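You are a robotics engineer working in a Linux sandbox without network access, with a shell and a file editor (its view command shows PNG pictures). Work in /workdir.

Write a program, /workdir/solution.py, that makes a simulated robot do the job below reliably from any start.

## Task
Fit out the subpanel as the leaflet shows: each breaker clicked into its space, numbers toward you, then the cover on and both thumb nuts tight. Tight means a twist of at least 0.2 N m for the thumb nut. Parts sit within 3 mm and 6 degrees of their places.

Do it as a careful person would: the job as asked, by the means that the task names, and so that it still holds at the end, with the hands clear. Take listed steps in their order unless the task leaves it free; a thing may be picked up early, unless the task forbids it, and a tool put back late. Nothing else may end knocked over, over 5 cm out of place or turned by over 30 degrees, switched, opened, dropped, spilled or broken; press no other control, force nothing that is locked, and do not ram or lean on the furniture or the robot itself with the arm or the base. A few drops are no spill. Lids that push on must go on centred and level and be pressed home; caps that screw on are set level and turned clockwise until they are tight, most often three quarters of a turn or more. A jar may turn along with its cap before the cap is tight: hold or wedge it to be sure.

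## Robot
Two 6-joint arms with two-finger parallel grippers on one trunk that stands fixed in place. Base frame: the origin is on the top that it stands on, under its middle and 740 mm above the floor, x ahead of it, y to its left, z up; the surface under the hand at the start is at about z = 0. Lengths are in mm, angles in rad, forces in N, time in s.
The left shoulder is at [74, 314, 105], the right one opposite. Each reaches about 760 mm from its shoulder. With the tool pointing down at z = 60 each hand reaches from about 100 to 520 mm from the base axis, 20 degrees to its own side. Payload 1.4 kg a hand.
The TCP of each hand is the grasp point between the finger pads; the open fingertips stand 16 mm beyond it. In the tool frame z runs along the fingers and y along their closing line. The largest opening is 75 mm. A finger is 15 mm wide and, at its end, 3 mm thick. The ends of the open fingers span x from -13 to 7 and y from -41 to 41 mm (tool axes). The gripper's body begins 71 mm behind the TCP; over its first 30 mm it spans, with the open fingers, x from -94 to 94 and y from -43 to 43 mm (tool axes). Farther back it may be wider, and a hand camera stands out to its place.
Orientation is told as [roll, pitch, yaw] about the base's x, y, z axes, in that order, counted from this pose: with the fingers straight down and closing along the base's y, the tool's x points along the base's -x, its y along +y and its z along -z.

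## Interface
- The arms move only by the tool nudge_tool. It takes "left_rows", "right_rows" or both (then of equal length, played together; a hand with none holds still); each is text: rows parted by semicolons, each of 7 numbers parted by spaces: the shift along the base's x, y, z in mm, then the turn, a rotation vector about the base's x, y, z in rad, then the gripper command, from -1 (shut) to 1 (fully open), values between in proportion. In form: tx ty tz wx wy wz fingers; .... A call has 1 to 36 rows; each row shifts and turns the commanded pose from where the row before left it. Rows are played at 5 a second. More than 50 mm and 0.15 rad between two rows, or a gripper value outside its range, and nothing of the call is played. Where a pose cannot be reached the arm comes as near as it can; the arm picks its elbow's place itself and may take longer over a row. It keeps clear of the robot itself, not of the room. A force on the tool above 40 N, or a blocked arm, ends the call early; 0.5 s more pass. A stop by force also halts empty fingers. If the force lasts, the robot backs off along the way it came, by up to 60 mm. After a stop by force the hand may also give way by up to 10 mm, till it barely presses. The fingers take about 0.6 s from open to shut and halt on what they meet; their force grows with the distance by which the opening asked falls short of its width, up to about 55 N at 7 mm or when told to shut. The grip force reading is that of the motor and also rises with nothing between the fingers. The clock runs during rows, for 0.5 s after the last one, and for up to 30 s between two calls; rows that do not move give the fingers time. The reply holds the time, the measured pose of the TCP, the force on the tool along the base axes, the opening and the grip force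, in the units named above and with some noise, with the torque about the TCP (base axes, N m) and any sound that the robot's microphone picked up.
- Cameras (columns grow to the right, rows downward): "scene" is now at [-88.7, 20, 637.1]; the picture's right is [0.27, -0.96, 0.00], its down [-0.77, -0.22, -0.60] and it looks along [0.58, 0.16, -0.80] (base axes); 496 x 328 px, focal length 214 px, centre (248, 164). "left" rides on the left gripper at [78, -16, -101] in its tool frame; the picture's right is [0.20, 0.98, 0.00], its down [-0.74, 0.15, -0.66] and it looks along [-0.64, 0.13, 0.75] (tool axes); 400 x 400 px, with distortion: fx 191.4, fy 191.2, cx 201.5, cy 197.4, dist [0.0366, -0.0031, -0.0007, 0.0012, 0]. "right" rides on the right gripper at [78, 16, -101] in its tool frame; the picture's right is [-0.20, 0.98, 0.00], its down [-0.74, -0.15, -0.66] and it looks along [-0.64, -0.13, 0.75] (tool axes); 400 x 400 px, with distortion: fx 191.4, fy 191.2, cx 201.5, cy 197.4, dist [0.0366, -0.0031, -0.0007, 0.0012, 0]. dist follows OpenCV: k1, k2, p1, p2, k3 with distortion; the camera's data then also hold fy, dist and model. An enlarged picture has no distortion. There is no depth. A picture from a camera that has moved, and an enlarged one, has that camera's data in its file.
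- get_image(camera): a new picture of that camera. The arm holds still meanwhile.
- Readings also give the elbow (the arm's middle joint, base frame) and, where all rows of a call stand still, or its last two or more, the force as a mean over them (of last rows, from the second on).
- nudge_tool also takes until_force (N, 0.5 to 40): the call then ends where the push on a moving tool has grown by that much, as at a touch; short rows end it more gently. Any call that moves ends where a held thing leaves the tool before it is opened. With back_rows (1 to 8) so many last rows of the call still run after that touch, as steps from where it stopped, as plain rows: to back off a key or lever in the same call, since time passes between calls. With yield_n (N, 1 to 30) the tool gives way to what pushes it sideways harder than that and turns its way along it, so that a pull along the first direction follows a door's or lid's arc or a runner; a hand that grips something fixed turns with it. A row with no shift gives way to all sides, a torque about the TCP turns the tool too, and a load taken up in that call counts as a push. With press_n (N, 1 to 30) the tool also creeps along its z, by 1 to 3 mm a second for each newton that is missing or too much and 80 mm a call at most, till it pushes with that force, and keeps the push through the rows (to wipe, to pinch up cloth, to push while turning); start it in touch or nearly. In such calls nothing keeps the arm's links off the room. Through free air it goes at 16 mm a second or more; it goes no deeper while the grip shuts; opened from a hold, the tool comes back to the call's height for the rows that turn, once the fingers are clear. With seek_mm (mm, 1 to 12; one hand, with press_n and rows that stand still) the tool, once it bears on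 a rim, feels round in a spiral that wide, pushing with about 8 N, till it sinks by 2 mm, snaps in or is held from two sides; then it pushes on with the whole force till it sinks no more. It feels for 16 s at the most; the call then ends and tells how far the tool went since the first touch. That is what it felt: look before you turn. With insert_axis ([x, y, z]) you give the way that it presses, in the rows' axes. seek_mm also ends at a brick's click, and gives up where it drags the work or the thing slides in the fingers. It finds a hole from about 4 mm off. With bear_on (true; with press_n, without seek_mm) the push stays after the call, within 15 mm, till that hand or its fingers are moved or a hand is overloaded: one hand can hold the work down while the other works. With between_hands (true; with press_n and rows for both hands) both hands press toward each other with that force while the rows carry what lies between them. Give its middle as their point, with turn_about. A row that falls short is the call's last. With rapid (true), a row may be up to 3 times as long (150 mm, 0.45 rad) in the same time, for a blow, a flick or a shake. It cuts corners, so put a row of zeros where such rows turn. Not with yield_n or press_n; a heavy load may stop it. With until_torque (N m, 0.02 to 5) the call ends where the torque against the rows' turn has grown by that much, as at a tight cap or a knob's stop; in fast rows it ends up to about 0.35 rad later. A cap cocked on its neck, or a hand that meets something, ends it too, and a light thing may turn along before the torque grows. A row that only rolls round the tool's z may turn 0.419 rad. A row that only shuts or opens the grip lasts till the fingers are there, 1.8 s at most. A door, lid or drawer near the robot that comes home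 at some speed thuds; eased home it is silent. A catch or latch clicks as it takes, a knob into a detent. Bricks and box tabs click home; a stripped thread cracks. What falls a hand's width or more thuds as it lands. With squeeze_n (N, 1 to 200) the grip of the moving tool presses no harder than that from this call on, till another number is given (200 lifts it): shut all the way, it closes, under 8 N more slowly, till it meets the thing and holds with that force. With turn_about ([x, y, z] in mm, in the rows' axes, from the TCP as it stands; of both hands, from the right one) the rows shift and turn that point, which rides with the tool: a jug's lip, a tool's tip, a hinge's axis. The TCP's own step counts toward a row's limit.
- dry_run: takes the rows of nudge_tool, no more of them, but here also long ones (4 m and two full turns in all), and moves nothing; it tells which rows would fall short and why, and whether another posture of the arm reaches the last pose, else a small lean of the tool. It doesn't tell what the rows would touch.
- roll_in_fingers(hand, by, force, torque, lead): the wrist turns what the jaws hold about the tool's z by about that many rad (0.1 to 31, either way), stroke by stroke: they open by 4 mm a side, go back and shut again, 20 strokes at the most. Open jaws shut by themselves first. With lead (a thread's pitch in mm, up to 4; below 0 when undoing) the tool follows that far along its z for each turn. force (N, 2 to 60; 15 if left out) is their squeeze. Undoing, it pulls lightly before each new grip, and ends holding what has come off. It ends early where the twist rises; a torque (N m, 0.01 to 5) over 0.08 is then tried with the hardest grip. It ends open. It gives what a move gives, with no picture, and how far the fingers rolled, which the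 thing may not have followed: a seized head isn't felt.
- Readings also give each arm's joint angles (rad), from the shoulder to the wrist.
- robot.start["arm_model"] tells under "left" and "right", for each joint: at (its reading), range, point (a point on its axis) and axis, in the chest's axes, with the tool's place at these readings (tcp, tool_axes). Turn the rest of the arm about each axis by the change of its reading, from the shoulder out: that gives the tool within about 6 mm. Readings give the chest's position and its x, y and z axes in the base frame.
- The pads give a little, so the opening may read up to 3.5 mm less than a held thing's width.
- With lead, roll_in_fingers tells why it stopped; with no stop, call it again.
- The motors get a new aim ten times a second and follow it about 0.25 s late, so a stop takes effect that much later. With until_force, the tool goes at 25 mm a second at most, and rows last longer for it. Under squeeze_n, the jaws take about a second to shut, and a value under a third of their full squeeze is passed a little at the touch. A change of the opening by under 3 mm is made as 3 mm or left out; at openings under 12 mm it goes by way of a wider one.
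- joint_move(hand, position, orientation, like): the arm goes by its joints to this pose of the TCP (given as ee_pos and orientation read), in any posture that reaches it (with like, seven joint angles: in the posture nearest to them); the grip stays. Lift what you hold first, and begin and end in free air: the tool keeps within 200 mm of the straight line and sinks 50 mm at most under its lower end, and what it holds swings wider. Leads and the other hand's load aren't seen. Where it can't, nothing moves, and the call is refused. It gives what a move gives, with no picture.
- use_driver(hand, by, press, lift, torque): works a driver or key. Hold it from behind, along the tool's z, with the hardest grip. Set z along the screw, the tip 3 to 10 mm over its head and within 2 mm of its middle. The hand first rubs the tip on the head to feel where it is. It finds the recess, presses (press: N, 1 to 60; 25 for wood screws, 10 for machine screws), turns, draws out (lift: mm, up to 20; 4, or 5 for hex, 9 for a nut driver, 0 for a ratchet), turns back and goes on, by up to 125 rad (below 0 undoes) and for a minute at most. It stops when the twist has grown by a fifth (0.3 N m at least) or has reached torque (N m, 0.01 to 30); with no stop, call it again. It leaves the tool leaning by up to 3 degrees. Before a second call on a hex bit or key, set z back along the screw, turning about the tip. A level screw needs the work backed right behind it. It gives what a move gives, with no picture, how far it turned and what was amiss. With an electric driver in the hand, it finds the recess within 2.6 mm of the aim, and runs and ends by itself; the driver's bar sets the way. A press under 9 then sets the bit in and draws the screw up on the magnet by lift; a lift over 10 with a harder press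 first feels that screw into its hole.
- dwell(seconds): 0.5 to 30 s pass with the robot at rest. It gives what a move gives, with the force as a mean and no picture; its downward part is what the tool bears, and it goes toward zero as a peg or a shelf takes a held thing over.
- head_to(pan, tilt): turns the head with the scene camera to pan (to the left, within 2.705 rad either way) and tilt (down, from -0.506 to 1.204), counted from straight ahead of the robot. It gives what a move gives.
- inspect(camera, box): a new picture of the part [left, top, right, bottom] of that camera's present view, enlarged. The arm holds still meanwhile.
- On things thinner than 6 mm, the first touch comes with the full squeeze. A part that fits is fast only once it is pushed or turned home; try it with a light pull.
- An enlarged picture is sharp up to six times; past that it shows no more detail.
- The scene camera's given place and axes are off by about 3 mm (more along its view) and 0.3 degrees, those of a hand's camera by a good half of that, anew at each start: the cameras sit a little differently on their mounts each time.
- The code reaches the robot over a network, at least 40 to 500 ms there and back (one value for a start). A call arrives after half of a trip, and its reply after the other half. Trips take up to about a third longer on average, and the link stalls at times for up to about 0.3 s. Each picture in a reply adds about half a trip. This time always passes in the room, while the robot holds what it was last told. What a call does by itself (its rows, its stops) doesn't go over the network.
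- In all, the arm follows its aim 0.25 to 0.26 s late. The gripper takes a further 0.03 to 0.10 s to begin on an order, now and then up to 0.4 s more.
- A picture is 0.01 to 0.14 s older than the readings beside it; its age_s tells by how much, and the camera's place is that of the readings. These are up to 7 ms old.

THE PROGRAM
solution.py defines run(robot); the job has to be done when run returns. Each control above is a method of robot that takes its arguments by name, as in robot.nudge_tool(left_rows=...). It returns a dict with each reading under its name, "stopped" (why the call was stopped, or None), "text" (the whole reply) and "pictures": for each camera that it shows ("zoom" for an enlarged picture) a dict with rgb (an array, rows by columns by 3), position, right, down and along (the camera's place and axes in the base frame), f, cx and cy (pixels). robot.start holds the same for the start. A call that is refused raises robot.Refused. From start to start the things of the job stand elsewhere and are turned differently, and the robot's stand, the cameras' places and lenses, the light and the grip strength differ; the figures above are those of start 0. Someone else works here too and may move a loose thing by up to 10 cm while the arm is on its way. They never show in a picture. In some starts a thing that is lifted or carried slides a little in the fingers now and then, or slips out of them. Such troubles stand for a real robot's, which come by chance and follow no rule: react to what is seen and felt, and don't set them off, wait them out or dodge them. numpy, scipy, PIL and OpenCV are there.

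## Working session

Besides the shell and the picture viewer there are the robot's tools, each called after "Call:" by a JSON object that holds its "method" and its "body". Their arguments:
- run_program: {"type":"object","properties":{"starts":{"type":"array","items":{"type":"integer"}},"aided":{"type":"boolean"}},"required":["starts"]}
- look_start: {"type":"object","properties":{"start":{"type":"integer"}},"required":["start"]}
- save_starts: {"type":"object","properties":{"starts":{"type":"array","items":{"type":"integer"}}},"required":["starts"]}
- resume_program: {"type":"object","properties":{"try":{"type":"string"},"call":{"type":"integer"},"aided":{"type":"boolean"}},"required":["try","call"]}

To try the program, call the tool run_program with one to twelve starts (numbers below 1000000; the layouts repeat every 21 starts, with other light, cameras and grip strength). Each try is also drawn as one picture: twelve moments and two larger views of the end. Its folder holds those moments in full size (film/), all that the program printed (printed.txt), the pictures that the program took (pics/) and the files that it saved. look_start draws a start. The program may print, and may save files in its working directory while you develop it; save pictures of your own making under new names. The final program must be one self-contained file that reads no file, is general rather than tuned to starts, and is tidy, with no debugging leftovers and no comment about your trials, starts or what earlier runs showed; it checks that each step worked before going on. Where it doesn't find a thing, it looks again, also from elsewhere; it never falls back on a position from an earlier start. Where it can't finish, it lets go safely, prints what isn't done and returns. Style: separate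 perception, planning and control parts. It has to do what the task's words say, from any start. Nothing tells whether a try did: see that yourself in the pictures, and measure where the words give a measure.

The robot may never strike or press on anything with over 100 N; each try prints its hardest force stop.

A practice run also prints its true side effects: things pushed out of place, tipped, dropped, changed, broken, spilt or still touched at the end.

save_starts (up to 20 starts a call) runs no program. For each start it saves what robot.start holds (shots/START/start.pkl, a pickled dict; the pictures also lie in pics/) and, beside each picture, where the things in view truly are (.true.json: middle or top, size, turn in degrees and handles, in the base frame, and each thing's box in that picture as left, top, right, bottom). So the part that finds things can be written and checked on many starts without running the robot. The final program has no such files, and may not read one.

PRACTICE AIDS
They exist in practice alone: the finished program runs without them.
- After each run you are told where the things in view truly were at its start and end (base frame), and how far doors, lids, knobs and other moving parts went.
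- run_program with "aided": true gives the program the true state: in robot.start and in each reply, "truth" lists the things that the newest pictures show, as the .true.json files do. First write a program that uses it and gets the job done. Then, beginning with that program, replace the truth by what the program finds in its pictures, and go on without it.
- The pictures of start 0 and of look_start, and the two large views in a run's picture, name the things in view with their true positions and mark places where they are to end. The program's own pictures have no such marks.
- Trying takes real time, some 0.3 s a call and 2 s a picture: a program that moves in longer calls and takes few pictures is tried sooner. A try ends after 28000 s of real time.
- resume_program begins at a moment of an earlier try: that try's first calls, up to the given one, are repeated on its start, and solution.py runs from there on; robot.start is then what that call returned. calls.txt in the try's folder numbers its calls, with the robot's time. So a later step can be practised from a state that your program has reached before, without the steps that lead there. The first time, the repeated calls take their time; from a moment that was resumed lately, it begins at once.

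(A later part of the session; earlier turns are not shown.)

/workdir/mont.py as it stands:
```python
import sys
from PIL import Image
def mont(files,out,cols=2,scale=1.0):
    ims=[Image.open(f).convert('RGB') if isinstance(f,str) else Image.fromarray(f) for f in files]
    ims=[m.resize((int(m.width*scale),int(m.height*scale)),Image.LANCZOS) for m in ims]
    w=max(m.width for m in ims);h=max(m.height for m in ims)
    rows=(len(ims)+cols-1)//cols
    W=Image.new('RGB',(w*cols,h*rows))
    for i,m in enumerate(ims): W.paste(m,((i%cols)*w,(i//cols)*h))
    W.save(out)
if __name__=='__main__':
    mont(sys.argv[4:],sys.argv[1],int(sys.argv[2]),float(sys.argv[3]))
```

View /workdir/pics/m2.png

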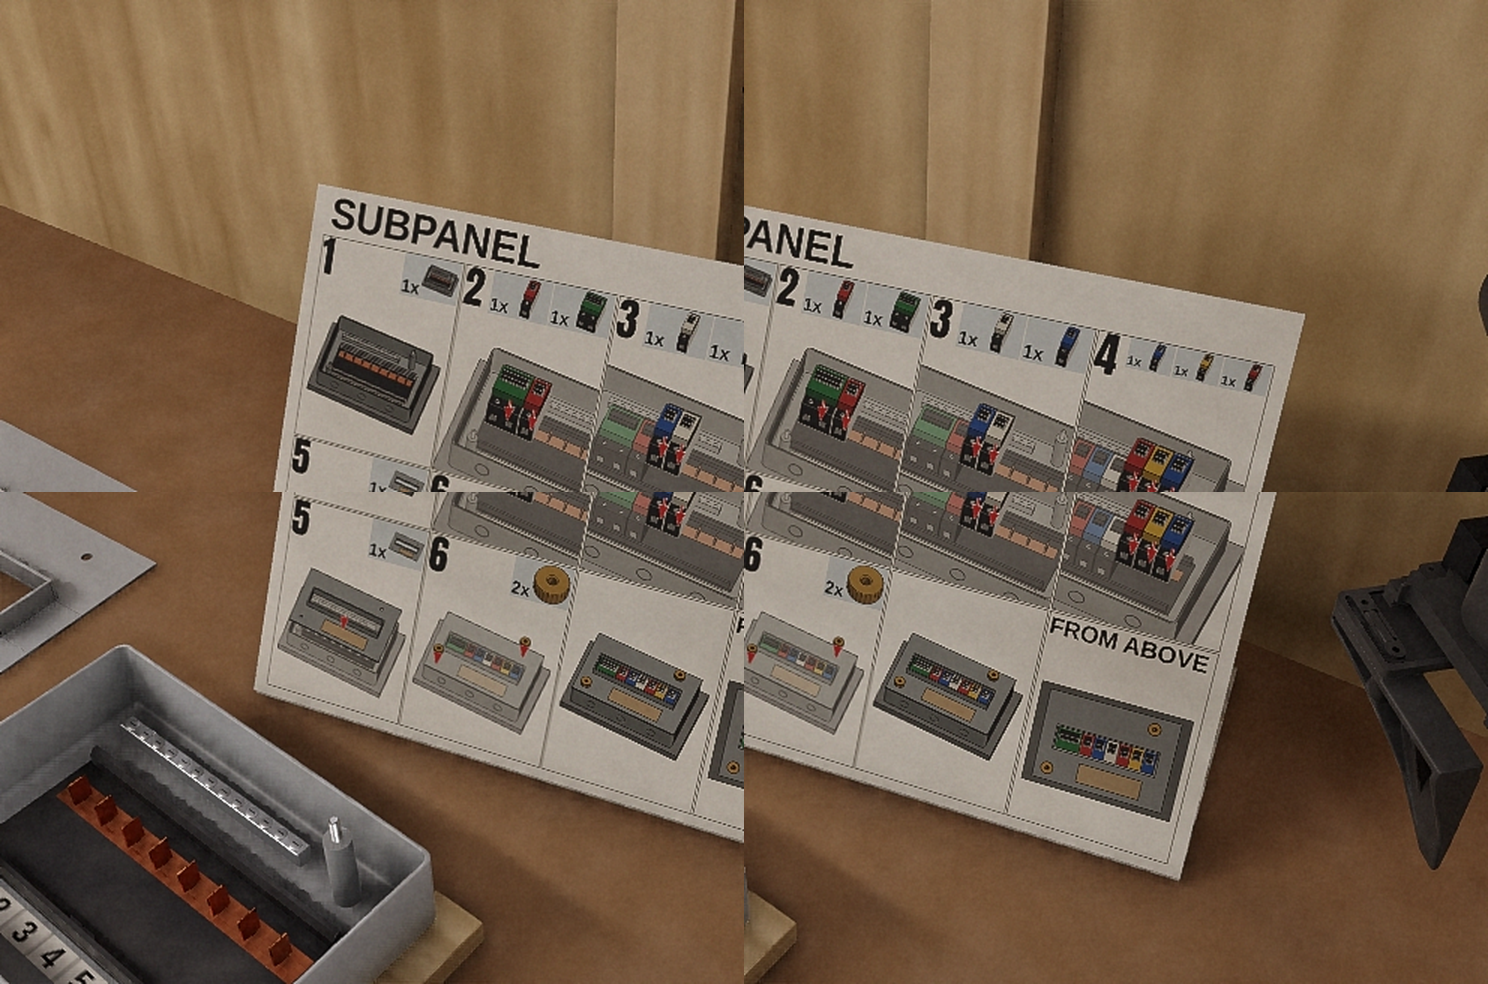

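View /workdir/pics/m3.png

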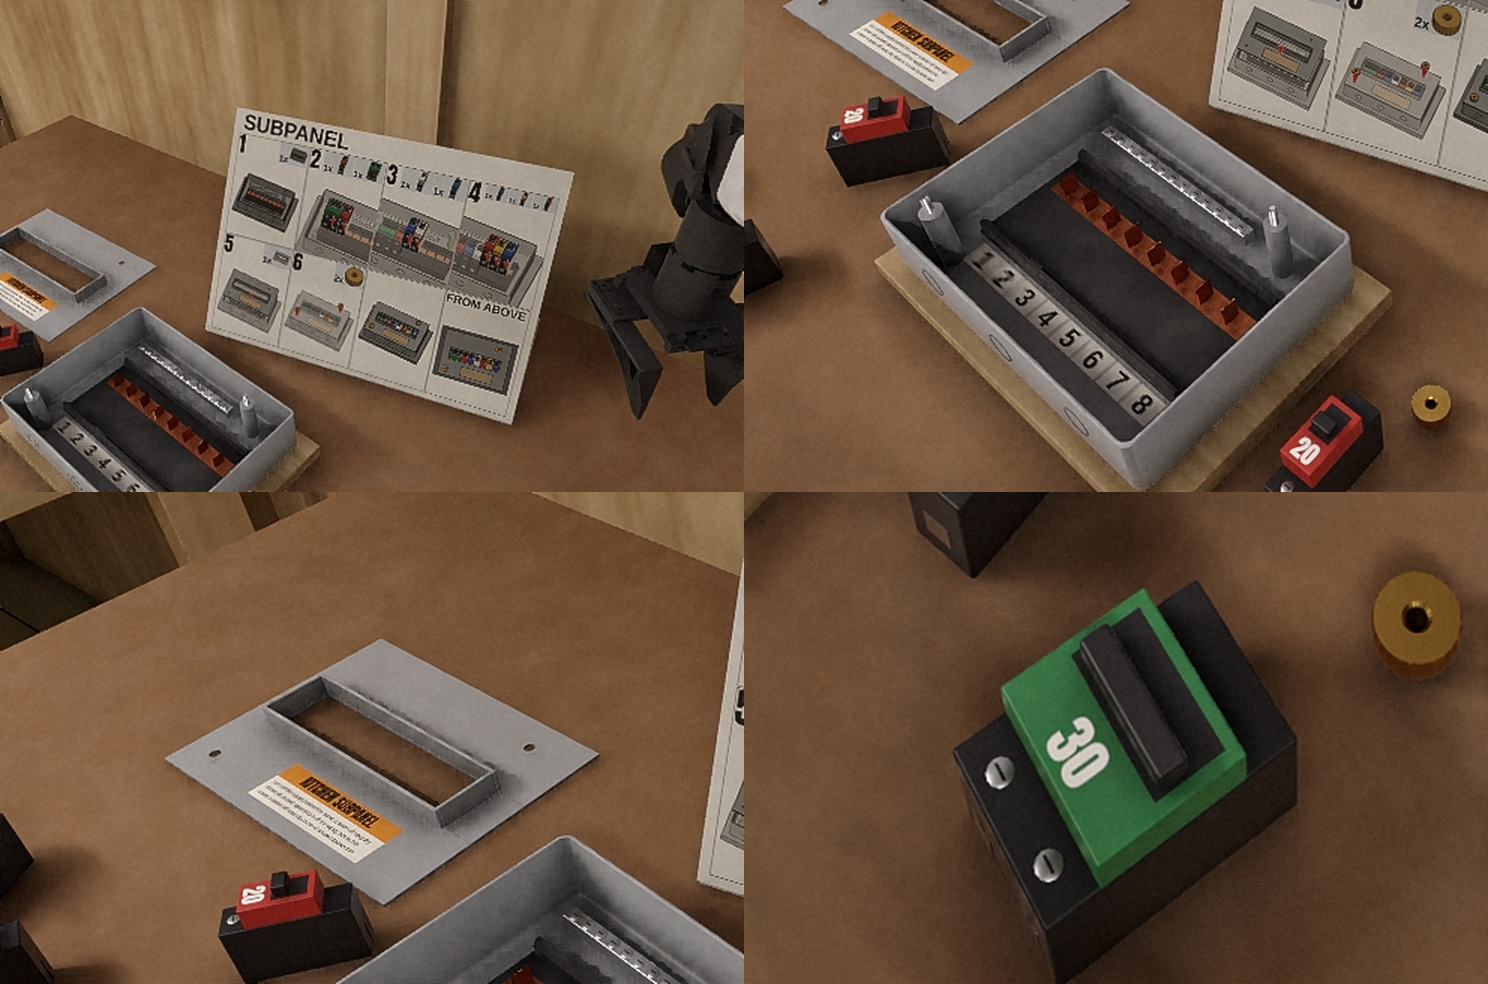

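```bash
cd /workdir
cat > solution.py <<'EOF'
import numpy as np
def run(robot):
    T = {}
    for t in robot.start['truth']['scene'] if isinstance(robot.start['truth'], dict) and 'scene' in robot.start['truth'] else robot.start['truth']:
        T.setdefault(t['name'], []).append(t)
    print(type(robot.start['truth']), list(T))
    def look(P, w, move=True):
        nonlocal p
        if move:
            d = np.array(P)-np.array([-80,0,640.])
            robot.head_to(pan=float(np.arctan2(d[1],d[0])), tilt=float(min(1.2,np.arctan2(-d[2],np.hypot(d[0],d[1])))))
            p = robot.get_image(camera='scene')['pictures']['scene']
        d = np.array(P)-p['position']
        u, v = p['cx']+p['f']*d@p['right']/(d@p['along']), p['cy']+p['f']*d@p['down']/(d@p['along'])
        w = w*p['f']/(d@p['along'])
        robot.inspect(camera='scene', box=[int(u-w),int(v-w*0.66),int(u+w),int(v+w*0.66)])
    p = None
    look(T['subpanel leaflet'][0]['centre'], 260)
    look(T['kitchen subpanel'][0]['centre'], 230)
    look(T['panel cover'][0]['centre'], 200, False)
EOF
```

```text
(no output)
```

Call:
{"method": "run_program", "body": {"starts": [2,7,10,14,17,12], "aided": true}}

```text
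start 2: the program ran to its end; ended at 4 s after 7 calls; force stops 0; side effects: none; picture: runs/004_start2/film.png
truly, at the start (base frame, mm): kitchen subpanel middle [396.0, 241.0, 45.0], turned -125.0 degrees; panel cover middle [741.0, 375.0, 11.0], turned -133.0 degrees; green double breaker middle [56.0, 95.0, 36.0], turned -107.0 degrees; red breaker middle [518.0, 424.0, 36.0], turned -150.0 degrees; blue breaker middle [137.0, -6.0, 36.0], turned -145.0 degrees; white breaker middle [537.0, 530.0, 36.0], turned -158.0 degrees; red breaker middle [151.0, 150.0, 36.0], turned -103.0 degrees; yellow breaker middle [612.0, 630.0, 36.0], turned -102.0 degrees; blue breaker middle [680.0, 541.0, 36.0], turned -141.0 degrees; thumb nut middle [373.0, -25.0, 8.0], turned -117.0 degrees; thumb nut middle [243.0, 83.0, 8.0], turned -131.0 degrees; subpanel leaflet middle [573.0, -45.0, 133.0], turned -142.0 degrees
truly, at the end (base frame, mm): kitchen subpanel middle [396.0, 241.0, 45.0], turned -125.0 degrees; panel cover middle [741.0, 375.0, 11.0], turned -133.0 degrees; green double breaker middle [56.0, 95.0, 36.0], turned -107.0 degrees; red breaker middle [518.0, 424.0, 36.0], turned -150.0 degrees; blue breaker middle [137.0, -6.0, 36.0], turned -145.0 degrees; white breaker middle [537.0, 530.0, 36.0], turned -158.0 degrees; red breaker middle [151.0, 150.0, 36.0], turned -103.0 degrees; yellow breaker middle [612.0, 630.0, 36.0], turned -102.0 degrees; blue breaker middle [680.0, 541.0, 36.0], turned -141.0 degrees; thumb nut middle [373.0, -25.0, 8.0], turned -117.0 degrees; thumb nut middle [243.0, 83.0, 8.0], turned -131.0 degrees; subpanel leaflet middle [573.0, -45.0, 133.0], turned -142.0 degrees
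<class 'list'> ['kitchen subpanel', 'panel cover', 'green double breaker', 'red breaker', 'blue breaker', 'white breaker', 'yellow breaker', 'thumb nut', 'subpanel leaflet']

start 7: the program ran to its end; ended at 5 s after 7 calls; force stops 0; side effects: none; picture: runs/004_start7/film.png
truly, at the start (base frame, mm): kitchen subpanel middle [397.0, 208.0, 45.0], turned -134.0 degrees; panel cover middle [754.0, 312.0, 11.0], turned -124.0 degrees; green double breaker middle [75.0, 77.0, 36.0], turned -154.0 degrees; red breaker middle [547.0, 410.0, 36.0], turned -166.0 degrees; blue breaker middle [131.0, -37.0, 36.0], turned -155.0 degrees; white breaker middle [503.0, 546.0, 36.0], turned -119.0 degrees; red breaker middle [194.0, 120.0, 36.0], turned -118.0 degrees; yellow breaker middle [649.0, 584.0, 36.0], turned -139.0 degrees; blue breaker middle [663.0, 495.0, 36.0], turned -127.0 degrees; thumb nut middle [282.0, 23.0, 8.0], turned -118.0 degrees; thumb nut middle [199.0, 7.0, 8.0], turned -120.0 degrees; subpanel leaflet middle [523.0, 4.0, 133.0], turned -135.0 degrees
truly, at the end (base frame, mm): kitchen subpanel middle [397.0, 208.0, 45.0], turned -134.0 degrees; panel cover middle [754.0, 312.0, 11.0], turned -124.0 degrees; green double breaker middle [75.0, 77.0, 36.0], turned -154.0 degrees; red breaker middle [547.0, 410.0, 36.0], turned -166.0 degrees; blue breaker middle [131.0, -37.0, 36.0], turned -155.0 degrees; white breaker middle [503.0, 546.0, 36.0], turned -119.0 degrees; red breaker middle [194.0, 120.0, 36.0], turned -118.0 degrees; yellow breaker middle [649.0, 584.0, 36.0], turned -139.0 degrees; blue breaker middle [663.0, 495.0, 36.0], turned -127.0 degrees; thumb nut middle [282.0, 23.0, 8.0], turned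 -118.0 degrees; thumb nut middle [199.0, 7.0, 8.0], turned -120.0 degrees; subpanel leaflet middle [523.0, 4.0, 133.0], turned -135.0 degrees
<class 'list'> ['kitchen subpanel', 'panel cover', 'green double breaker', 'red breaker', 'blue breaker', 'white breaker', 'yellow breaker', 'thumb nut', 'subpanel leaflet']

start 10: the program ran to its end; ended at 4 s after 7 calls; force stops 0; side effects: none; picture: runs/004_start10/film.png
truly, at the start (base frame, mm): kitchen subpanel middle [319.0, 245.0, 45.0], turned -140.0 degrees; panel cover middle [688.0, 349.0, 11.0], turned -146.0 degrees; green double breaker middle [19.0, 127.0, 36.0], turned -120.0 degrees; red breaker middle [468.0, 393.0, 36.0], turned -110.0 degrees; blue breaker middle [92.0, -62.0, 36.0], turned -140.0 degrees; white breaker middle [406.0, 511.0, 36.0], turned -136.0 degrees; red breaker middle [147.0, 79.0, 36.0], turned -154.0 degrees; yellow breaker middle [544.0, 669.0, 36.0], turned -94.0 degrees; blue breaker middle [607.0, 531.0, 36.0], turned -171.0 degrees; thumb nut middle [212.0, 16.0, 8.0], turned -114.0 degrees; thumb nut middle [179.0, -48.0, 8.0], turned -134.0 degrees; subpanel leaflet middle [454.0, 8.0, 133.0], turned -137.0 degrees
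truly, at the end (base frame, mm): kitchen subpanel middle [319.0, 245.0, 45.0], turned -140.0 degrees; panel cover middle [688.0, 349.0, 11.0], turned -146.0 degrees; green double breaker middle [19.0, 127.0, 36.0], turned -120.0 degrees; red breaker middle [468.0, 393.0, 36.0], turned -110.0 degrees; blue breaker middle [92.0, -62.0, 36.0], turned -140.0 degrees; white breaker middle [406.0, 511.0, 36.0], turned -136.0 degrees; red breaker middle [147.0, 79.0, 36.0], turned -154.0 degrees; yellow breaker middle [544.0, 669.0, 36.0], turned -94.0 degrees; blue breaker middle [607.0, 531.0, 36.0], turned -171.0 degrees; thumb nut middle [212.0, 16.0, 8.0], turned -114.0 degrees; thumb nut middle [179.0, -48.0, 8.0], turned -134.0 degrees; subpanel leaflet middle [454.0, 8.0, 133.0], turned -137.0 degrees
<class 'list'> ['kitchen subpanel', 'panel cover', 'green double breaker', 'red breaker', 'blue breaker', 'white breaker', 'yellow breaker', 'thumb nut', 'subpanel leaflet']

start 14: the program ran to its end; ended at 5 s after 7 calls; force stops 0; side effects: none; picture: runs/004_start14/film.png
truly, at the start (base frame, mm): kitchen subpanel middle [345.0, -168.0, 45.0], turned -97.0 degrees; panel cover middle [482.0, 184.0, 11.0], turned -80.0 degrees; green double breaker middle [253.0, -450.0, 36.0], turned -115.0 degrees; red breaker middle [163.0, -3.0, 36.0], turned -95.0 degrees; blue breaker middle [249.0, -590.0, 36.0], turned -115.0 degrees; white breaker middle [247.0, 148.0, 36.0], turned -55.0 degrees; red breaker middle [255.0, -376.0, 36.0], turned -102.0 degrees; yellow breaker middle [170.0, 287.0, 36.0], turned -56.0 degrees; blue breaker middle [232.0, 225.0, 36.0], turned -88.0 degrees; thumb nut middle [503.0, -296.0, 8.0], turned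 -112.0 degrees; thumb nut middle [358.0, -408.0, 8.0], turned -79.0 degrees; subpanel leaflet middle [658.0, -355.0, 133.0], turned -98.0 degrees
truly, at the end (base frame, mm): kitchen subpanel middle [345.0, -168.0, 45.0], turned -97.0 degrees; panel cover middle [482.0, 184.0, 11.0], turned -80.0 degrees; green double breaker middle [253.0, -450.0, 36.0], turned -115.0 degrees; red breaker middle [163.0, -3.0, 36.0], turned -95.0 degrees; blue breaker middle [249.0, -590.0, 36.0], turned -115.0 degrees; white breaker middle [247.0, 148.0, 36.0], turned -55.0 degrees; red breaker middle [255.0, -376.0, 36.0], turned -102.0 degrees; yellow breaker middle [170.0, 287.0, 36.0], turned -56.0 degrees; blue breaker middle [232.0, 225.0, 36.0], turned -88.0 degrees; thumb nut middle [503.0, -296.0, 8.0], turned -112.0 degrees; thumb nut middle [358.0, -408.0, 8.0], turned -79.0 degrees; subpanel leaflet middle [658.0, -355.0, 133.0], turned -98.0 degrees
<class 'list'> ['kitchen subpanel', 'panel cover', 'green double breaker', 'red breaker', 'blue breaker', 'white breaker', 'yellow breaker', 'thumb nut', 'subpanel leaflet']

start 17: the program ran to its end; ended at 4 s after 7 calls; force stops 0; side effects: none; picture: runs/004_start17/film.png
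truly, at the start (base frame, mm): kitchen subpanel middle [379.0, -281.0, 45.0], turned -45.0 degrees; panel cover middle [311.0, 127.0, 11.0], turned -38.0 degrees; green double breaker middle [503.0, -521.0, 36.0], turned -36.0 degrees; red breaker middle [155.0, -176.0, 36.0], turned -50.0 degrees; blue breaker middle [729.0, -447.0, 36.0], turned -63.0 degrees; white breaker middle [165.0, -49.0, 36.0], turned -45.0 degrees; red breaker middle [495.0, -425.0, 36.0], turned -44.0 degrees; yellow breaker middle [67.0, -120.0, 36.0], turned -23.0 degrees; blue breaker middle [126.0, 34.0, 36.0], turned -15.0 degrees; thumb nut middle [586.0, -283.0, 8.0], turned -11.0 degrees; thumb nut middle [540.0, -445.0, 8.0], turned -15.0 degrees; subpanel leaflet middle [671.0, -58.0, 133.0], turned -39.0 degrees
truly, at the end (base frame, mm): kitchen subpanel middle [379.0, -281.0, 45.0], turned -45.0 degrees; panel cover middle [311.0, 127.0, 11.0], turned -38.0 degrees; green double breaker middle [503.0, -521.0, 36.0], turned -36.0 degrees; red breaker middle [155.0, -176.0, 36.0], turned -50.0 degrees; blue breaker middle [729.0, -447.0, 36.0], turned -63.0 degrees; white breaker middle [165.0, -49.0, 36.0], turned -45.0 degrees; red breaker middle [495.0, -425.0, 36.0], turned -44.0 degrees; yellow breaker middle [67.0, -120.0, 36.0], turned -23.0 degrees; blue breaker middle [126.0, 34.0, 36.0], turned -15.0 degrees; thumb nut middle [586.0, -283.0, 8.0], turned -11.0 degrees; thumb nut middle [540.0, -445.0, 8.0], turned -15.0 degrees; subpanel leaflet middle [671.0, -58.0, 133.0], turned -39.0 degrees
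<class 'list'> ['kitchen subpanel', 'panel cover', 'green double breaker', 'red breaker', 'blue breaker', 'white breaker', 'yellow breaker', 'thumb nut', 'subpanel leaflet']

start 12: the program ran to its end; ended at 4 s after 7 calls; force stops 0; side effects: none; picture: runs/004_start12/film.png
truly, at the start (base frame, mm): kitchen subpanel middle [364.0, 277.0, 45.0], turned -143.0 degrees; panel cover middle [661.0, 458.0, 11.0], turned -134.0 degrees; green double breaker middle [2.0, 188.0, 36.0], turned -125.0 degrees; red breaker middle [416.0, 510.0, 36.0], turned -140.0 degrees; blue breaker middle [137.0, -31.0, 36.0], turned -141.0 degrees; white breaker middle [460.0, 595.0, 36.0], turned -102.0 degrees; red breaker middle [185.0, 168.0, 36.0], turned -131.0 degrees; yellow breaker middle [590.0, 713.0, 36.0], turned -151.0 degrees; blue breaker middle [507.0, 680.0, 36.0], turned -125.0 degrees; thumb nut middle [265.0, 63.0, 8.0], turned -161.0 degrees; thumb nut middle [43.0, 89.0, 8.0], turned -142.0 degrees; subpanel leaflet middle [534.0, 25.0, 133.0], turned -122.0 degrees
truly, at the end (base frame, mm): kitchen subpanel middle [364.0, 277.0, 45.0], turned -143.0 degrees; panel cover middle [661.0, 458.0, 11.0], turned -134.0 degrees; green double breaker middle [2.0, 188.0, 36.0], turned -125.0 degrees; red breaker middle [416.0, 510.0, 36.0], turned -140.0 degrees; blue breaker middle [137.0, -31.0, 36.0], turned -141.0 degrees; white breaker middle [460.0, 595.0, 36.0], turned -102.0 degrees; red breaker middle [185.0, 168.0, 36.0], turned -131.0 degrees; yellow breaker middle [590.0, 713.0, 36.0], turned -151.0 degrees; blue breaker middle [507.0, 680.0, 36.0], turned -125.0 degrees; thumb nut middle [265.0, 63.0, 8.0], turned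 -161.0 degrees; thumb nut middle [43.0, 89.0, 8.0], turned -142.0 degrees; subpanel leaflet middle [534.0, 25.0, 133.0], turned -122.0 degrees
<class 'list'> ['kitchen subpanel', 'panel cover', 'green double breaker', 'red breaker', 'blue breaker', 'white breaker', 'yellow breaker', 'thumb nut', 'subpanel leaflet']
```

```bash
cd /workdir; ls runs/004_start2/pics | tr '\n' ' '; python3 mont.py pics/m2.png 3 1.0 runs/004_start{2,7,10,14,17,12}/pics/003_zoom.png
```

```text
000_left.json 000_left.png 000_right.json 000_right.png 000_scene.json 000_scene.png 002_scene.json 002_scene.png 003_zoom.json 003_zoom.png 005_scene.json 005_scene.png 006_zoom.json 006_zoom.png 007_zoom.json 007_zoom.png 
```

View /workdir/pics/m2.png

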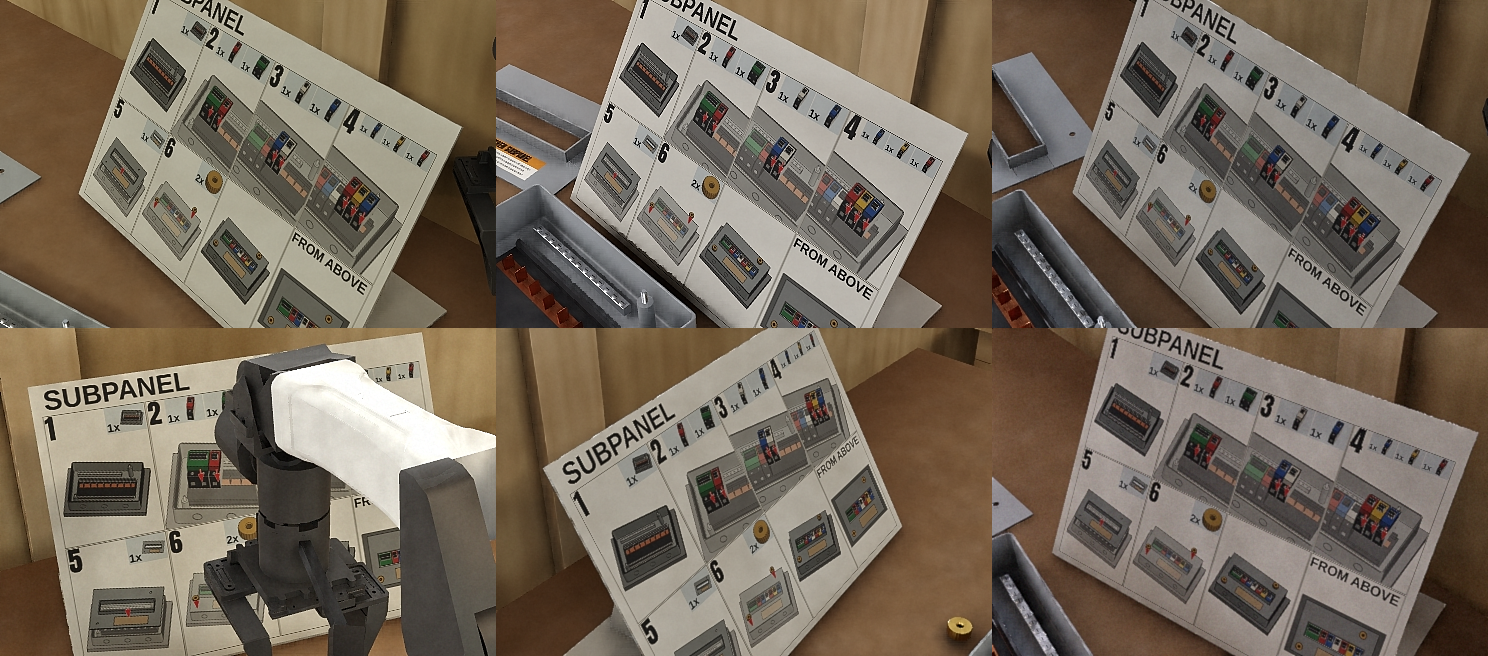

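```bash
cd /workdir; ls runs/004_start17/film; python3 -c "
from PIL import Image
import glob
for f in ['runs/004_start17/film.png']+sorted(glob.glob('runs/004_start17/film/*'))[-3:]: print(f,Image.open(f).size)"
```

```text
00_0s.png
01_0s.png
02_1s.png
03_1s.png
04_1s.png
05_1s.png
06_3s.png
07_3s.png
08_3s.png
09_3s.png
10_4s.png
11_4s.png
runs/004_start17/film.png (1280, 1000)
runs/004_start17/film/09_3s.png (640, 400)
runs/004_start17/film/10_4s.png (640, 400)
runs/004_start17/film/11_4s.png (640, 400)
```

View /workdir/runs/004_start17/film.png

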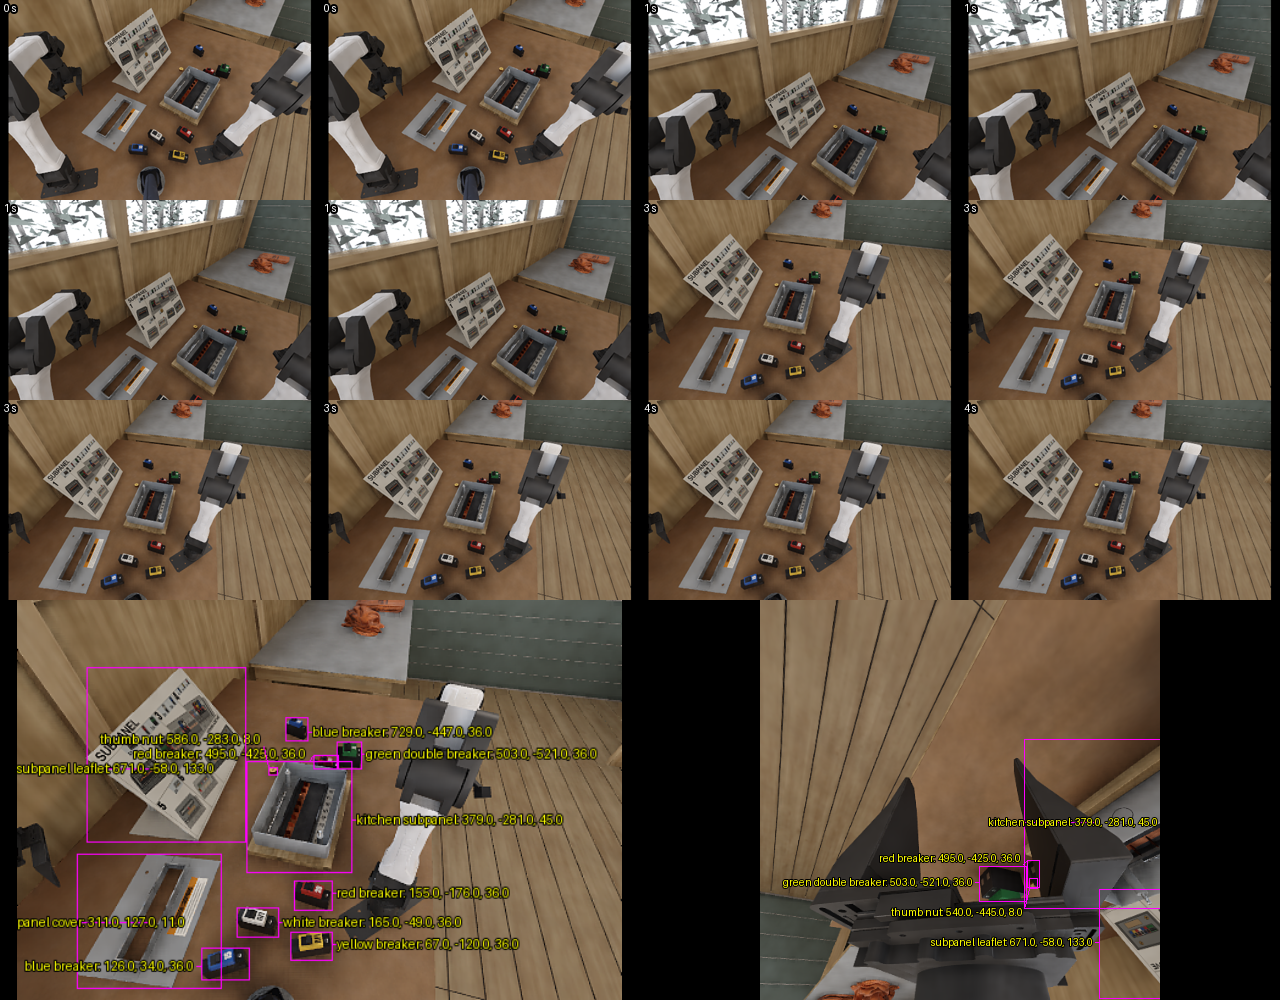

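```bash
cd /workdir
cat > kin0.py <<'EOF'
import numpy as np, pickle
from scipy.spatial.transform import Rotation as Rot
np.set_printoptions(precision=3,suppress=True,linewidth=160)
for s in [0,1,14,17]:
  d=pickle.load(open(f'shots/{s}/start.pkl','rb'))
  for h in ['left','right']:
    m=d['arm_model'][h]
    idx=[0,1,3,4,5,6]
    at=np.array(m['at'])[idx]; P=np.array(m['point'])[idx]+d['chest position']; A=np.array(m['axis'])[idx]
    A/=np.linalg.norm(A,axis=1)[:,None]
    # go to zero config
    R=np.eye(3);t=np.zeros(3);out=[]
    for i in range(6):
        out.append((R@P[i]+t,R@A[i]))
        Ri=Rot.from_rotvec(A[i]*(0-at[i])).as_matrix()
        t=R@(P[i]-Ri@P[i])+t; R=R@Ri
    if s in(0,17):
        print(s,h)
        for o in out: print('  ',o[0],o[1])
        print('  tcp',R@(np.array(m['tcp'])+d['chest position'])+t, (R@np.array(m['tool_axes']).T).T.round(3).tolist())
    r,p,y=d[h+'_orientation']
    Rt=Rot.from_euler('xyz',[r,p,y]).as_matrix()@np.diag([-1,1,-1.])
    c=d['pictures'][h]
    Rc=np.array([c['right'],c['down'],c['along']]).T
    print(s,h,'axes err',np.abs(Rt.T-np.array(m['tool_axes'])).max().round(4),'cam in tool',Rt.T@(c['position']-d[h+'_ee_pos']),(Rt.T@Rc).T.round(3).tolist(),c['f'])
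EOF
python3 kin0.py
```

```text
0 left
   [ 59.9 300.1  64.2] [ 0.  0. -1.]
   [ 79.911 300.132 105.1  ] [-0.  1.  0.]
   [ 79.912 300.086 369.133] [-0.  1. -0.]
   [ 19.912 300.078 614.103] [-0.  1. -0.]
   [-19.592 300.141 688.059] [-1. -0. -0.]
   [ 19.876 264.793 687.998] [-0.  1. -0.]
  tcp [ 63.89  133.836 688.024] [[1.0, 0.0, 0.0], [-0.0, 0.0, 1.0], [0.0, -1.0, 0.0]]
0 left axes err 0.0004 cam in tool [  78.79   -17.131 -100.324] [[0.203, 0.979, -0.002], [-0.739, 0.152, -0.657], [-0.643, 0.134, 0.754]] 191.4
0 right
   [  59.9 -299.9   64.2] [0. 0. 1.]
   [  79.901 -299.923  105.1  ] [-0.  1.  0.]
   [  79.901 -299.919  369.181] [-0.  1. -0.]
   [  19.896 -299.846  614.156] [-0.  1. -0.]
   [ -19.645 -299.89   688.236] [1. 0. 0.]
   [  19.934 -264.666  688.217] [0. 1. 0.]
  tcp [  63.847 -133.627  688.286] [[1.0, -0.0, -0.0], [-0.0, 0.0, -1.0], [0.0, 1.0, 0.0]]
0 right axes err 0.0007 cam in tool [  77.229   15.467 -101.722] [[-0.204, 0.979, -0.001], [-0.739, -0.155, -0.656], [-0.642, -0.133, 0.755]] 191.4
1 left axes err 0.0006 cam in tool [  76.832  -15.44  -100.437] [[0.203, 0.979, -0.001], [-0.738, 0.152, -0.657], [-0.644, 0.134, 0.754]] 191.4
1 right axes err 0.0011 cam in tool [  78.237   16.762 -101.163] [[-0.202, 0.979, -0.001], [-0.737, -0.153, -0.659], [-0.645, -0.133, 0.752]] 191.4
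14 left axes err 0.0009 cam in tool [  77.734  -17.058 -100.947] [[0.203, 0.979, 0.001], [-0.74, 0.154, -0.655], [-0.642, 0.132, 0.755]] 191.4
14 right axes err 0.0006 cam in tool [  76.954   15.685 -101.083] [[-0.203, 0.979, -0.0], [-0.739, -0.154, -0.656], [-0.642, -0.133, 0.755]] 191.4
17 left
   [ 60.  300.1  64.2] [ 0.  0. -1.]
   [ 80.001 300.088 105.1  ] [-0.  1.  0.]
   [ 79.961 300.027 369.137] [-0.  1.  0.]
   [ 19.936 300.094 614.106] [-0.  1. -0.]
   [-19.616 300.061 688.12 ] [-1. -0. -0.]
   [ 19.919 264.775 688.174] [-0.  1. -0.]
  tcp [ 63.895 133.757 688.173] [[1.0, -0.0, 0.0], [-0.0, 0.0, 1.0], [0.0, -1.0, 0.0]]
17 left axes err 0.0004 cam in tool [  78.867  -16.392 -100.563] [[0.203, 0.979, -0.001], [-0.739, 0.153, -0.656], [-0.642, 0.134, 0.755]] 191.4
17 right
   [  60.  -299.9   64.2] [0. 0. 1.]
   [  80.014 -299.842  105.1  ] [0. 1. 0.]
   [  79.959 -299.868  369.145] [ 0.  1. -0.]
   [  19.923 -299.899  614.161] [0. 1. 0.]
   [ -19.619 -299.896  688.204] [ 1. -0.  0.]
   [  19.884 -264.635  688.17 ] [ 0.  1. -0.]
  tcp [  63.919 -133.589  688.204] [[1.0, 0.0, 0.0], [0.0, -0.0, -1.0], [0.0, 1.0, -0.0]]
17 right axes err 0.0013 cam in tool [  77.782   15.345 -101.546] [[-0.204, 0.979, -0.001], [-0.739, -0.155, -0.656], [-0.642, -0.134, 0.755]] 191.4
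```

```bash
cd /workdir; cat > t1.py <<'EOF'
import numpy as np, pickle, cv2
from scipy.spatial.transform import Rotation as Rot
np.set_printoptions(precision=2,suppress=True,linewidth=160)
acc={'left':[], 'right':[]}
for s in range(20):
  if s==16: continue
  d=pickle.load(open(f'shots/{s}/start.pkl','rb'))
  for h in ['left','right']:
    r,p,y=d[h+'_orientation']
    Rt=Rot.from_euler('xyz',[r,p,y]).as_matrix()@np.diag([-1,1,-1.])
    c=d['pictures'][h]
    Rc=np.array([c['right'],c['down'],c['along']]).T
    pos=Rt.T@(c['position']-d[h+'_ee_pos']); rv=Rot.from_matrix(Rt.T@Rc).as_rotvec()
    acc[h].append(np.r_[pos,np.degrees(rv)])
    if h=='left':
        g=c['rgb'].astype(float).max(2)
        def tip(x0,x1):
            sub=g[140:200,x0:x1]; bg=np.median(sub[:8]); m=sub<(bg+np.percentile(sub,3))/2
            ys,xs=np.nonzero(m); y=ys.min(); return (xs[ys<=y+3].mean()+x0,y+140)
        print(s,pos,np.degrees(rv),c['f'],c['cx'],c['cy'],np.array(tip(130,160)),np.array(tip(240,270)))
for h in acc: print(h,np.mean(acc[h],0),np.std(acc[h],0))
EOF
python3 t1.py
```

```text
0 [  78.79  -17.13 -100.32] [-34.42 -27.91  74.75] 191.4 201.5 197.4 [147.35 157.  ] [256.86 176.  ]
1 [  76.83  -15.44 -100.44] [-34.43 -27.96  74.7 ] 191.4 201.5 197.4 [143.05 160.  ] [243.5 141. ]
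2 [  78.38  -15.24 -100.29] [-34.4  -27.89  74.73] 191.4 201.5 197.4 [145.52 160.  ] [253.2 178. ]
3 [  77.07  -15.72 -100.83] [-34.41 -27.97  74.63] 191.4 201.5 197.4 [146.52 157.  ] [266.25 140.  ]
4 [  78.64  -15.91 -100.56] [-34.52 -27.95  74.81] 191.4 201.5 197.4 [145.32 157.  ] [256.53 177.  ]
5 [  78.52  -16.51 -100.63] [-34.34 -28.1   74.74] 191.4 201.5 197.4 [144.28 156.  ] [253.54 176.  ]
6 [  77.44  -15.3  -100.45] [-34.42 -27.98  74.72] 191.4 201.5 197.4 [146.82 160.  ] [256.5 180. ]
7 [  77.47  -17.42 -100.37] [-34.36 -27.86  74.65] 191.4 201.5 197.4 [150.81 159.  ] [241.89 163.  ]
8 [  79.46  -16.2  -100.16] [-34.48 -28.02  74.66] 191.4 201.5 197.4 [149.45 157.  ] [241.33 140.  ]
9 [  78.38  -17.23 -100.36] [-34.37 -27.91  74.65] 191.4 201.5 197.4 [146.21 158.  ] [247.67 140.  ]
10 [  76.63  -16.62 -100.21] [-34.39 -28.04  74.67] 191.4 201.5 197.4 [146.52 157.  ] [254.32 176.  ]
11 [  78.68  -16.82 -100.56] [-34.32 -27.99  74.59] 191.4 201.5 197.4 [145.32 159.  ] [261.75 140.  ]
12 [  76.77  -15.45 -100.38] [-34.36 -27.91  74.71] 191.4 201.5 197.4 [146.33 156.  ] [254.86 176.  ]
13 [  77.59  -16.77 -100.84] [-34.3 -28.   74.7] 191.4 201.5 197.4 [143.35 161.  ] [240. 144.]
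14 [  77.73  -17.06 -100.95] [-34.24 -27.92  74.7 ] 191.4 201.5 197.4 [141.44 153.  ] [255. 178.]
15 [  78.55  -15.4  -100.48] [-34.52 -28.    74.6 ] 191.4 201.5 197.4 [143.41 160.  ] [253.05 179.  ]
17 [  78.87  -16.39 -100.56] [-34.36 -27.9   74.71] 191.4 201.5 197.4 [145.52 158.  ] [254.5 178. ]
18 [  77.63  -17.39 -100.55] [-34.54 -27.94  74.73] 191.4 201.5 197.4 [144.32 158.  ] [240.4 141. ]
19 [  78.78  -15.14 -100.26] [-34.37 -27.98  74.76] 191.4 201.5 197.4 [148.32 158.  ] [256.5 177. ]
left [  78.01  -16.27 -100.49  -34.4   -27.96   74.7 ] [0.81 0.78 0.21 0.08 0.06 0.05]
right [  77.63   15.92 -101.39  -29.53  -36.22   96.83] [0.53 0.59 0.19 0.07 0.08 0.07]
```

```bash
mkdir -p /workdir/src; cd /workdir
cat > src/kin.py <<'EOF'
import numpy as np
from scipy.spatial.transform import Rotation

UP = np.array([0.0, 0.0, 1.0])
TOOL_DOWN = np.diag([-1.0, 1.0, -1.0])


def rot(vector):
    return Rotation.from_rotvec(vector).as_matrix()


def rotvec(matrix):
    return Rotation.from_matrix(matrix).as_rotvec()


def pose(rotation=None, position=(0.0, 0.0, 0.0)):
    T = np.eye(4)
    if rotation is not None:
        T[:3, :3] = rotation
    T[:3, 3] = position
    return T


def inv(T):
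    return pose(T[:3, :3].T, -T[:3, :3].T @ T[:3, 3])


def apply(T, points):
    return np.asarray(points, float) @ T[:3, :3].T + T[:3, 3]


def flat_pose(x, y, yaw, z=0.0):
    return pose(rot(UP * yaw), (x, y, z))


def yaw_of(T):
    return np.arctan2(T[1, 0], T[0, 0])


def wrap(angle):
    return (angle + np.pi) % (2 * np.pi) - np.pi


class Kinematics:
    """Forward and inverse kinematics of one arm, as its motors read it."""

    JOINTS = [0, 1, 3, 4, 5, 6]

    def __init__(self, model, chest):
        at = np.array(model["at"])[self.JOINTS]
        self.limits = np.array(model["range"])[self.JOINTS]
        self.points = np.array(model["point"])[self.JOINTS] + chest
        self.axes = np.array(model["axis"])[self.JOINTS]
        self.axes /= np.linalg.norm(self.axes, axis=1)[:, None]
        tool = Rotation.from_matrix(np.array(model["tool_axes"]).T).as_matrix()
        self.tool = pose(tool, np.array(model["tcp"]) + chest)
        self.points, self.axes, self.tool = self.chain(-at)
        self.base = self.points[0] * [1, 1, 0]
        self.signs = np.sign([self.axes[0, 2], self.axes[4, 0]])
        wrist = np.array([self.points[5, 0], self.points[4, 1], self.points[4, 2]])
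        self.wrist = apply(inv(self.tool), wrist)
        self.shoulder = (self.points[1] - self.base)[[0, 2]]
        self.upper = self.points[2, 2] - self.points[1, 2]
        fore = self.points[3] - self.points[2]
        self.fore, self.fore_bend = np.hypot(fore[0], fore[2]), np.arctan2(fore[0], fore[2])
        self.neck = wrist[2] - self.points[3, 2]

    def chain(self, q):
        """Points and axes of the joints, and the tool's pose, at the angles q."""
        T, points, axes = np.eye(4), [], []
        for point, axis, R in zip(self.points, self.axes, rot(self.axes * np.asarray(q)[:, None])):
            points.append(apply(T, point))
            axes.append(T[:3, :3] @ axis)
            T = T @ pose(R, point - R @ point)
        return np.array(points), np.array(axes), T @ self.tool

    def forward(self, q):
        return self.chain(q)[2]

    def inverse(self, T):
        """Elbow-up joint angles for a tool pose and their margin to the limits (below 0: out of reach)."""
        w = apply(T, self.wrist) - self.base
        azimuth = np.arctan2(w[1], w[0])
        R = rot(-UP * azimuth) @ T[:3, :3]
        z = R[:, 2]
        pitch = np.arctan2(z[0], z[2]) % (2 * np.pi)
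        reach = np.array([np.hypot(w[0], w[1]), w[2]]) - self.neck * np.array([np.sin(pitch), np.cos(pitch)])
        reach -= self.shoulder
        span = np.linalg.norm(reach)
        cosine = (span ** 2 - self.upper ** 2 - self.fore ** 2) / (2 * self.upper * self.fore)
        bend = np.arccos(np.clip(cosine, -1, 1))
        q2 = np.arctan2(*reach) - np.arctan2(self.fore * np.sin(bend), self.upper + self.fore * np.cos(bend))
        q3 = bend - self.fore_bend
        q5 = np.arccos(np.clip(self.signs[1] * z[1], -1, 1))
        rest = rot([-self.signs[1] * q5, 0, 0]) @ rot([0, -pitch, 0]) @ R @ self.tool[:3, :3].T
        q = np.array([self.signs[0] * azimuth, q2, q3, pitch - q2 - q3, q5, np.arctan2(rest[0, 2], rest[0, 0])])
        margin = min((q - self.limits[:, 0]).min(), (self.limits[:, 1] - q).min(),
                     (self.upper + self.fore - span) / 50)
        return q, margin
EOF
cat > t2.py <<'EOF'
import sys; sys.path.insert(0,'src')
from kin import *
import pickle
np.set_printoptions(precision=3,suppress=True,linewidth=160)
d=pickle.load(open('shots/0/start.pkl','rb'))
rng=np.random.default_rng(0)
for h in ['left','right']:
    K=Kinematics(d['arm_model'][h],np.array(d['chest position']))
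    e=0
    for i in range(200):
        q=np.array([0,.5,1.5,.8,1.57,0])+rng.uniform(-.5,.5,6)*[2,1,1,1,1.5,3]
        q2,m=K.inverse(K.forward(q)); e=max(e,np.abs(q-q2).max())
    print(h,e,K.wrist)
    for r in [100,150,200,250,300,350,400,450,500]:
        zs=[z for z in range(0,300,2) if K.inverse(pose(TOOL_DOWN,K.base+[r-44,0,z]))[1]>0]
        print(r,(min(zs),max(zs)) if zs else None,end='; ')
    print()
EOF
python3 t2.py
cat > exp.py <<'EOF'
import pickle
np.set_printoptions(precision=2,suppress=True,linewidth=160)
def read(r,h):
    return pose(Rotation.from_euler('xyz',r[h+'_orientation']).as_matrix()@TOOL_DOWN, r[h+'_ee_pos'])
def rows(A,B,g,step=30,ang=0.12):
    d=B[:3,3]-A[:3,3]; w=rotvec(B[:3,:3]@A[:3,:3].T)
    n=int(max(1,np.ceil(np.linalg.norm(d)/step),np.ceil(np.linalg.norm(w)/ang)))
    return ';'.join([' '.join('%.4f'%v for v in np.r_[d/n,w/n,g])]*n)
def run(robot):
    h='left'; r=robot.start
    K=Kinematics(r['arm_model'][h],np.array(r['chest position']))
    C=read(r,h); log=[]
    P=flat_pose(411,128,np.radians(-140))
    def go(B,pic=False,g=1):
        nonlocal C,r
        r=robot.nudge_tool(left_rows=rows(C,B,g)); C=B
        M=read(r,h)
        print('cmd',B[:3,3],'err',M[:3,3]-B[:3,3],np.degrees(rotvec(M[:3,:3]@B[:3,:3].T)),'F',r[h+'_contact_force'],'m %.2f'%K.inverse(B)[1],r['stopped'],r['time_s'])
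        if pic:
            p=robot.get_image(camera=h); log.append(p)
    def tool(x,y,z,lean=0,tilt=0,yaw=0):
        return P@pose(rot([0,0,yaw])@rot([tilt,0,0])@rot([0,lean,0])@np.diag([1,-1,-1.]),(x,y,z))
    go(pose(rot([0,-0.3,0])@TOOL_DOWN,(250,450,190)))
    go(tool(50,0,190,lean=0.35,tilt=0.25),True)
    go(tool(-30,0,160,lean=0.35,tilt=0.2),True)
    go(tool(50,0,130),True)
    for i in range(3): go(C)
    for i in range(8): go(pose(None,(0.7,0,0))@C)
    for i in range(8): go(pose(None,(-0.7,0,0))@C)
    for i in range(8): go(pose(None,(0,0.7,0))@C)
    for i in range(8): go(pose(None,(0,-0.7,0))@C)
    go(tool(20,0,120),True)
    go(tool(-40,0,115,lean=0.2),True)
    robot.inspect(camera=h,box=[100,0,300,200])
    go(tool(0,0,150,lean=0.2,tilt=0.2,yaw=1.2),True)
    robot.inspect(camera=h,box=[100,0,300,200])
    go(tool(0,40,130,lean=0.0,tilt=0.5,yaw=0.0),True)
    robot.inspect(camera=h,box=[100,0,300,200])
    pickle.dump(log,open('log.pkl','wb'))
EOF
cat src/kin.py exp.py > solution.py
```

```text
left 0.0009555596392167853 [ -43.993    0.05  -166.311]
100 (0, 120); 150 (0, 152); 200 (0, 170); 250 (0, 178); 300 (0, 178); 350 (0, 166); 400 (0, 144); 450 (0, 106); 500 (0, 40); 
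right 0.0005672758385486532 [ -43.909    0.045 -166.264]
100 (0, 120); 150 (0, 152); 200 (0, 170); 250 (0, 178); 300 (0, 178); 350 (0, 166); 400 (0, 144); 450 (0, 106); 500 (0, 40); 
```

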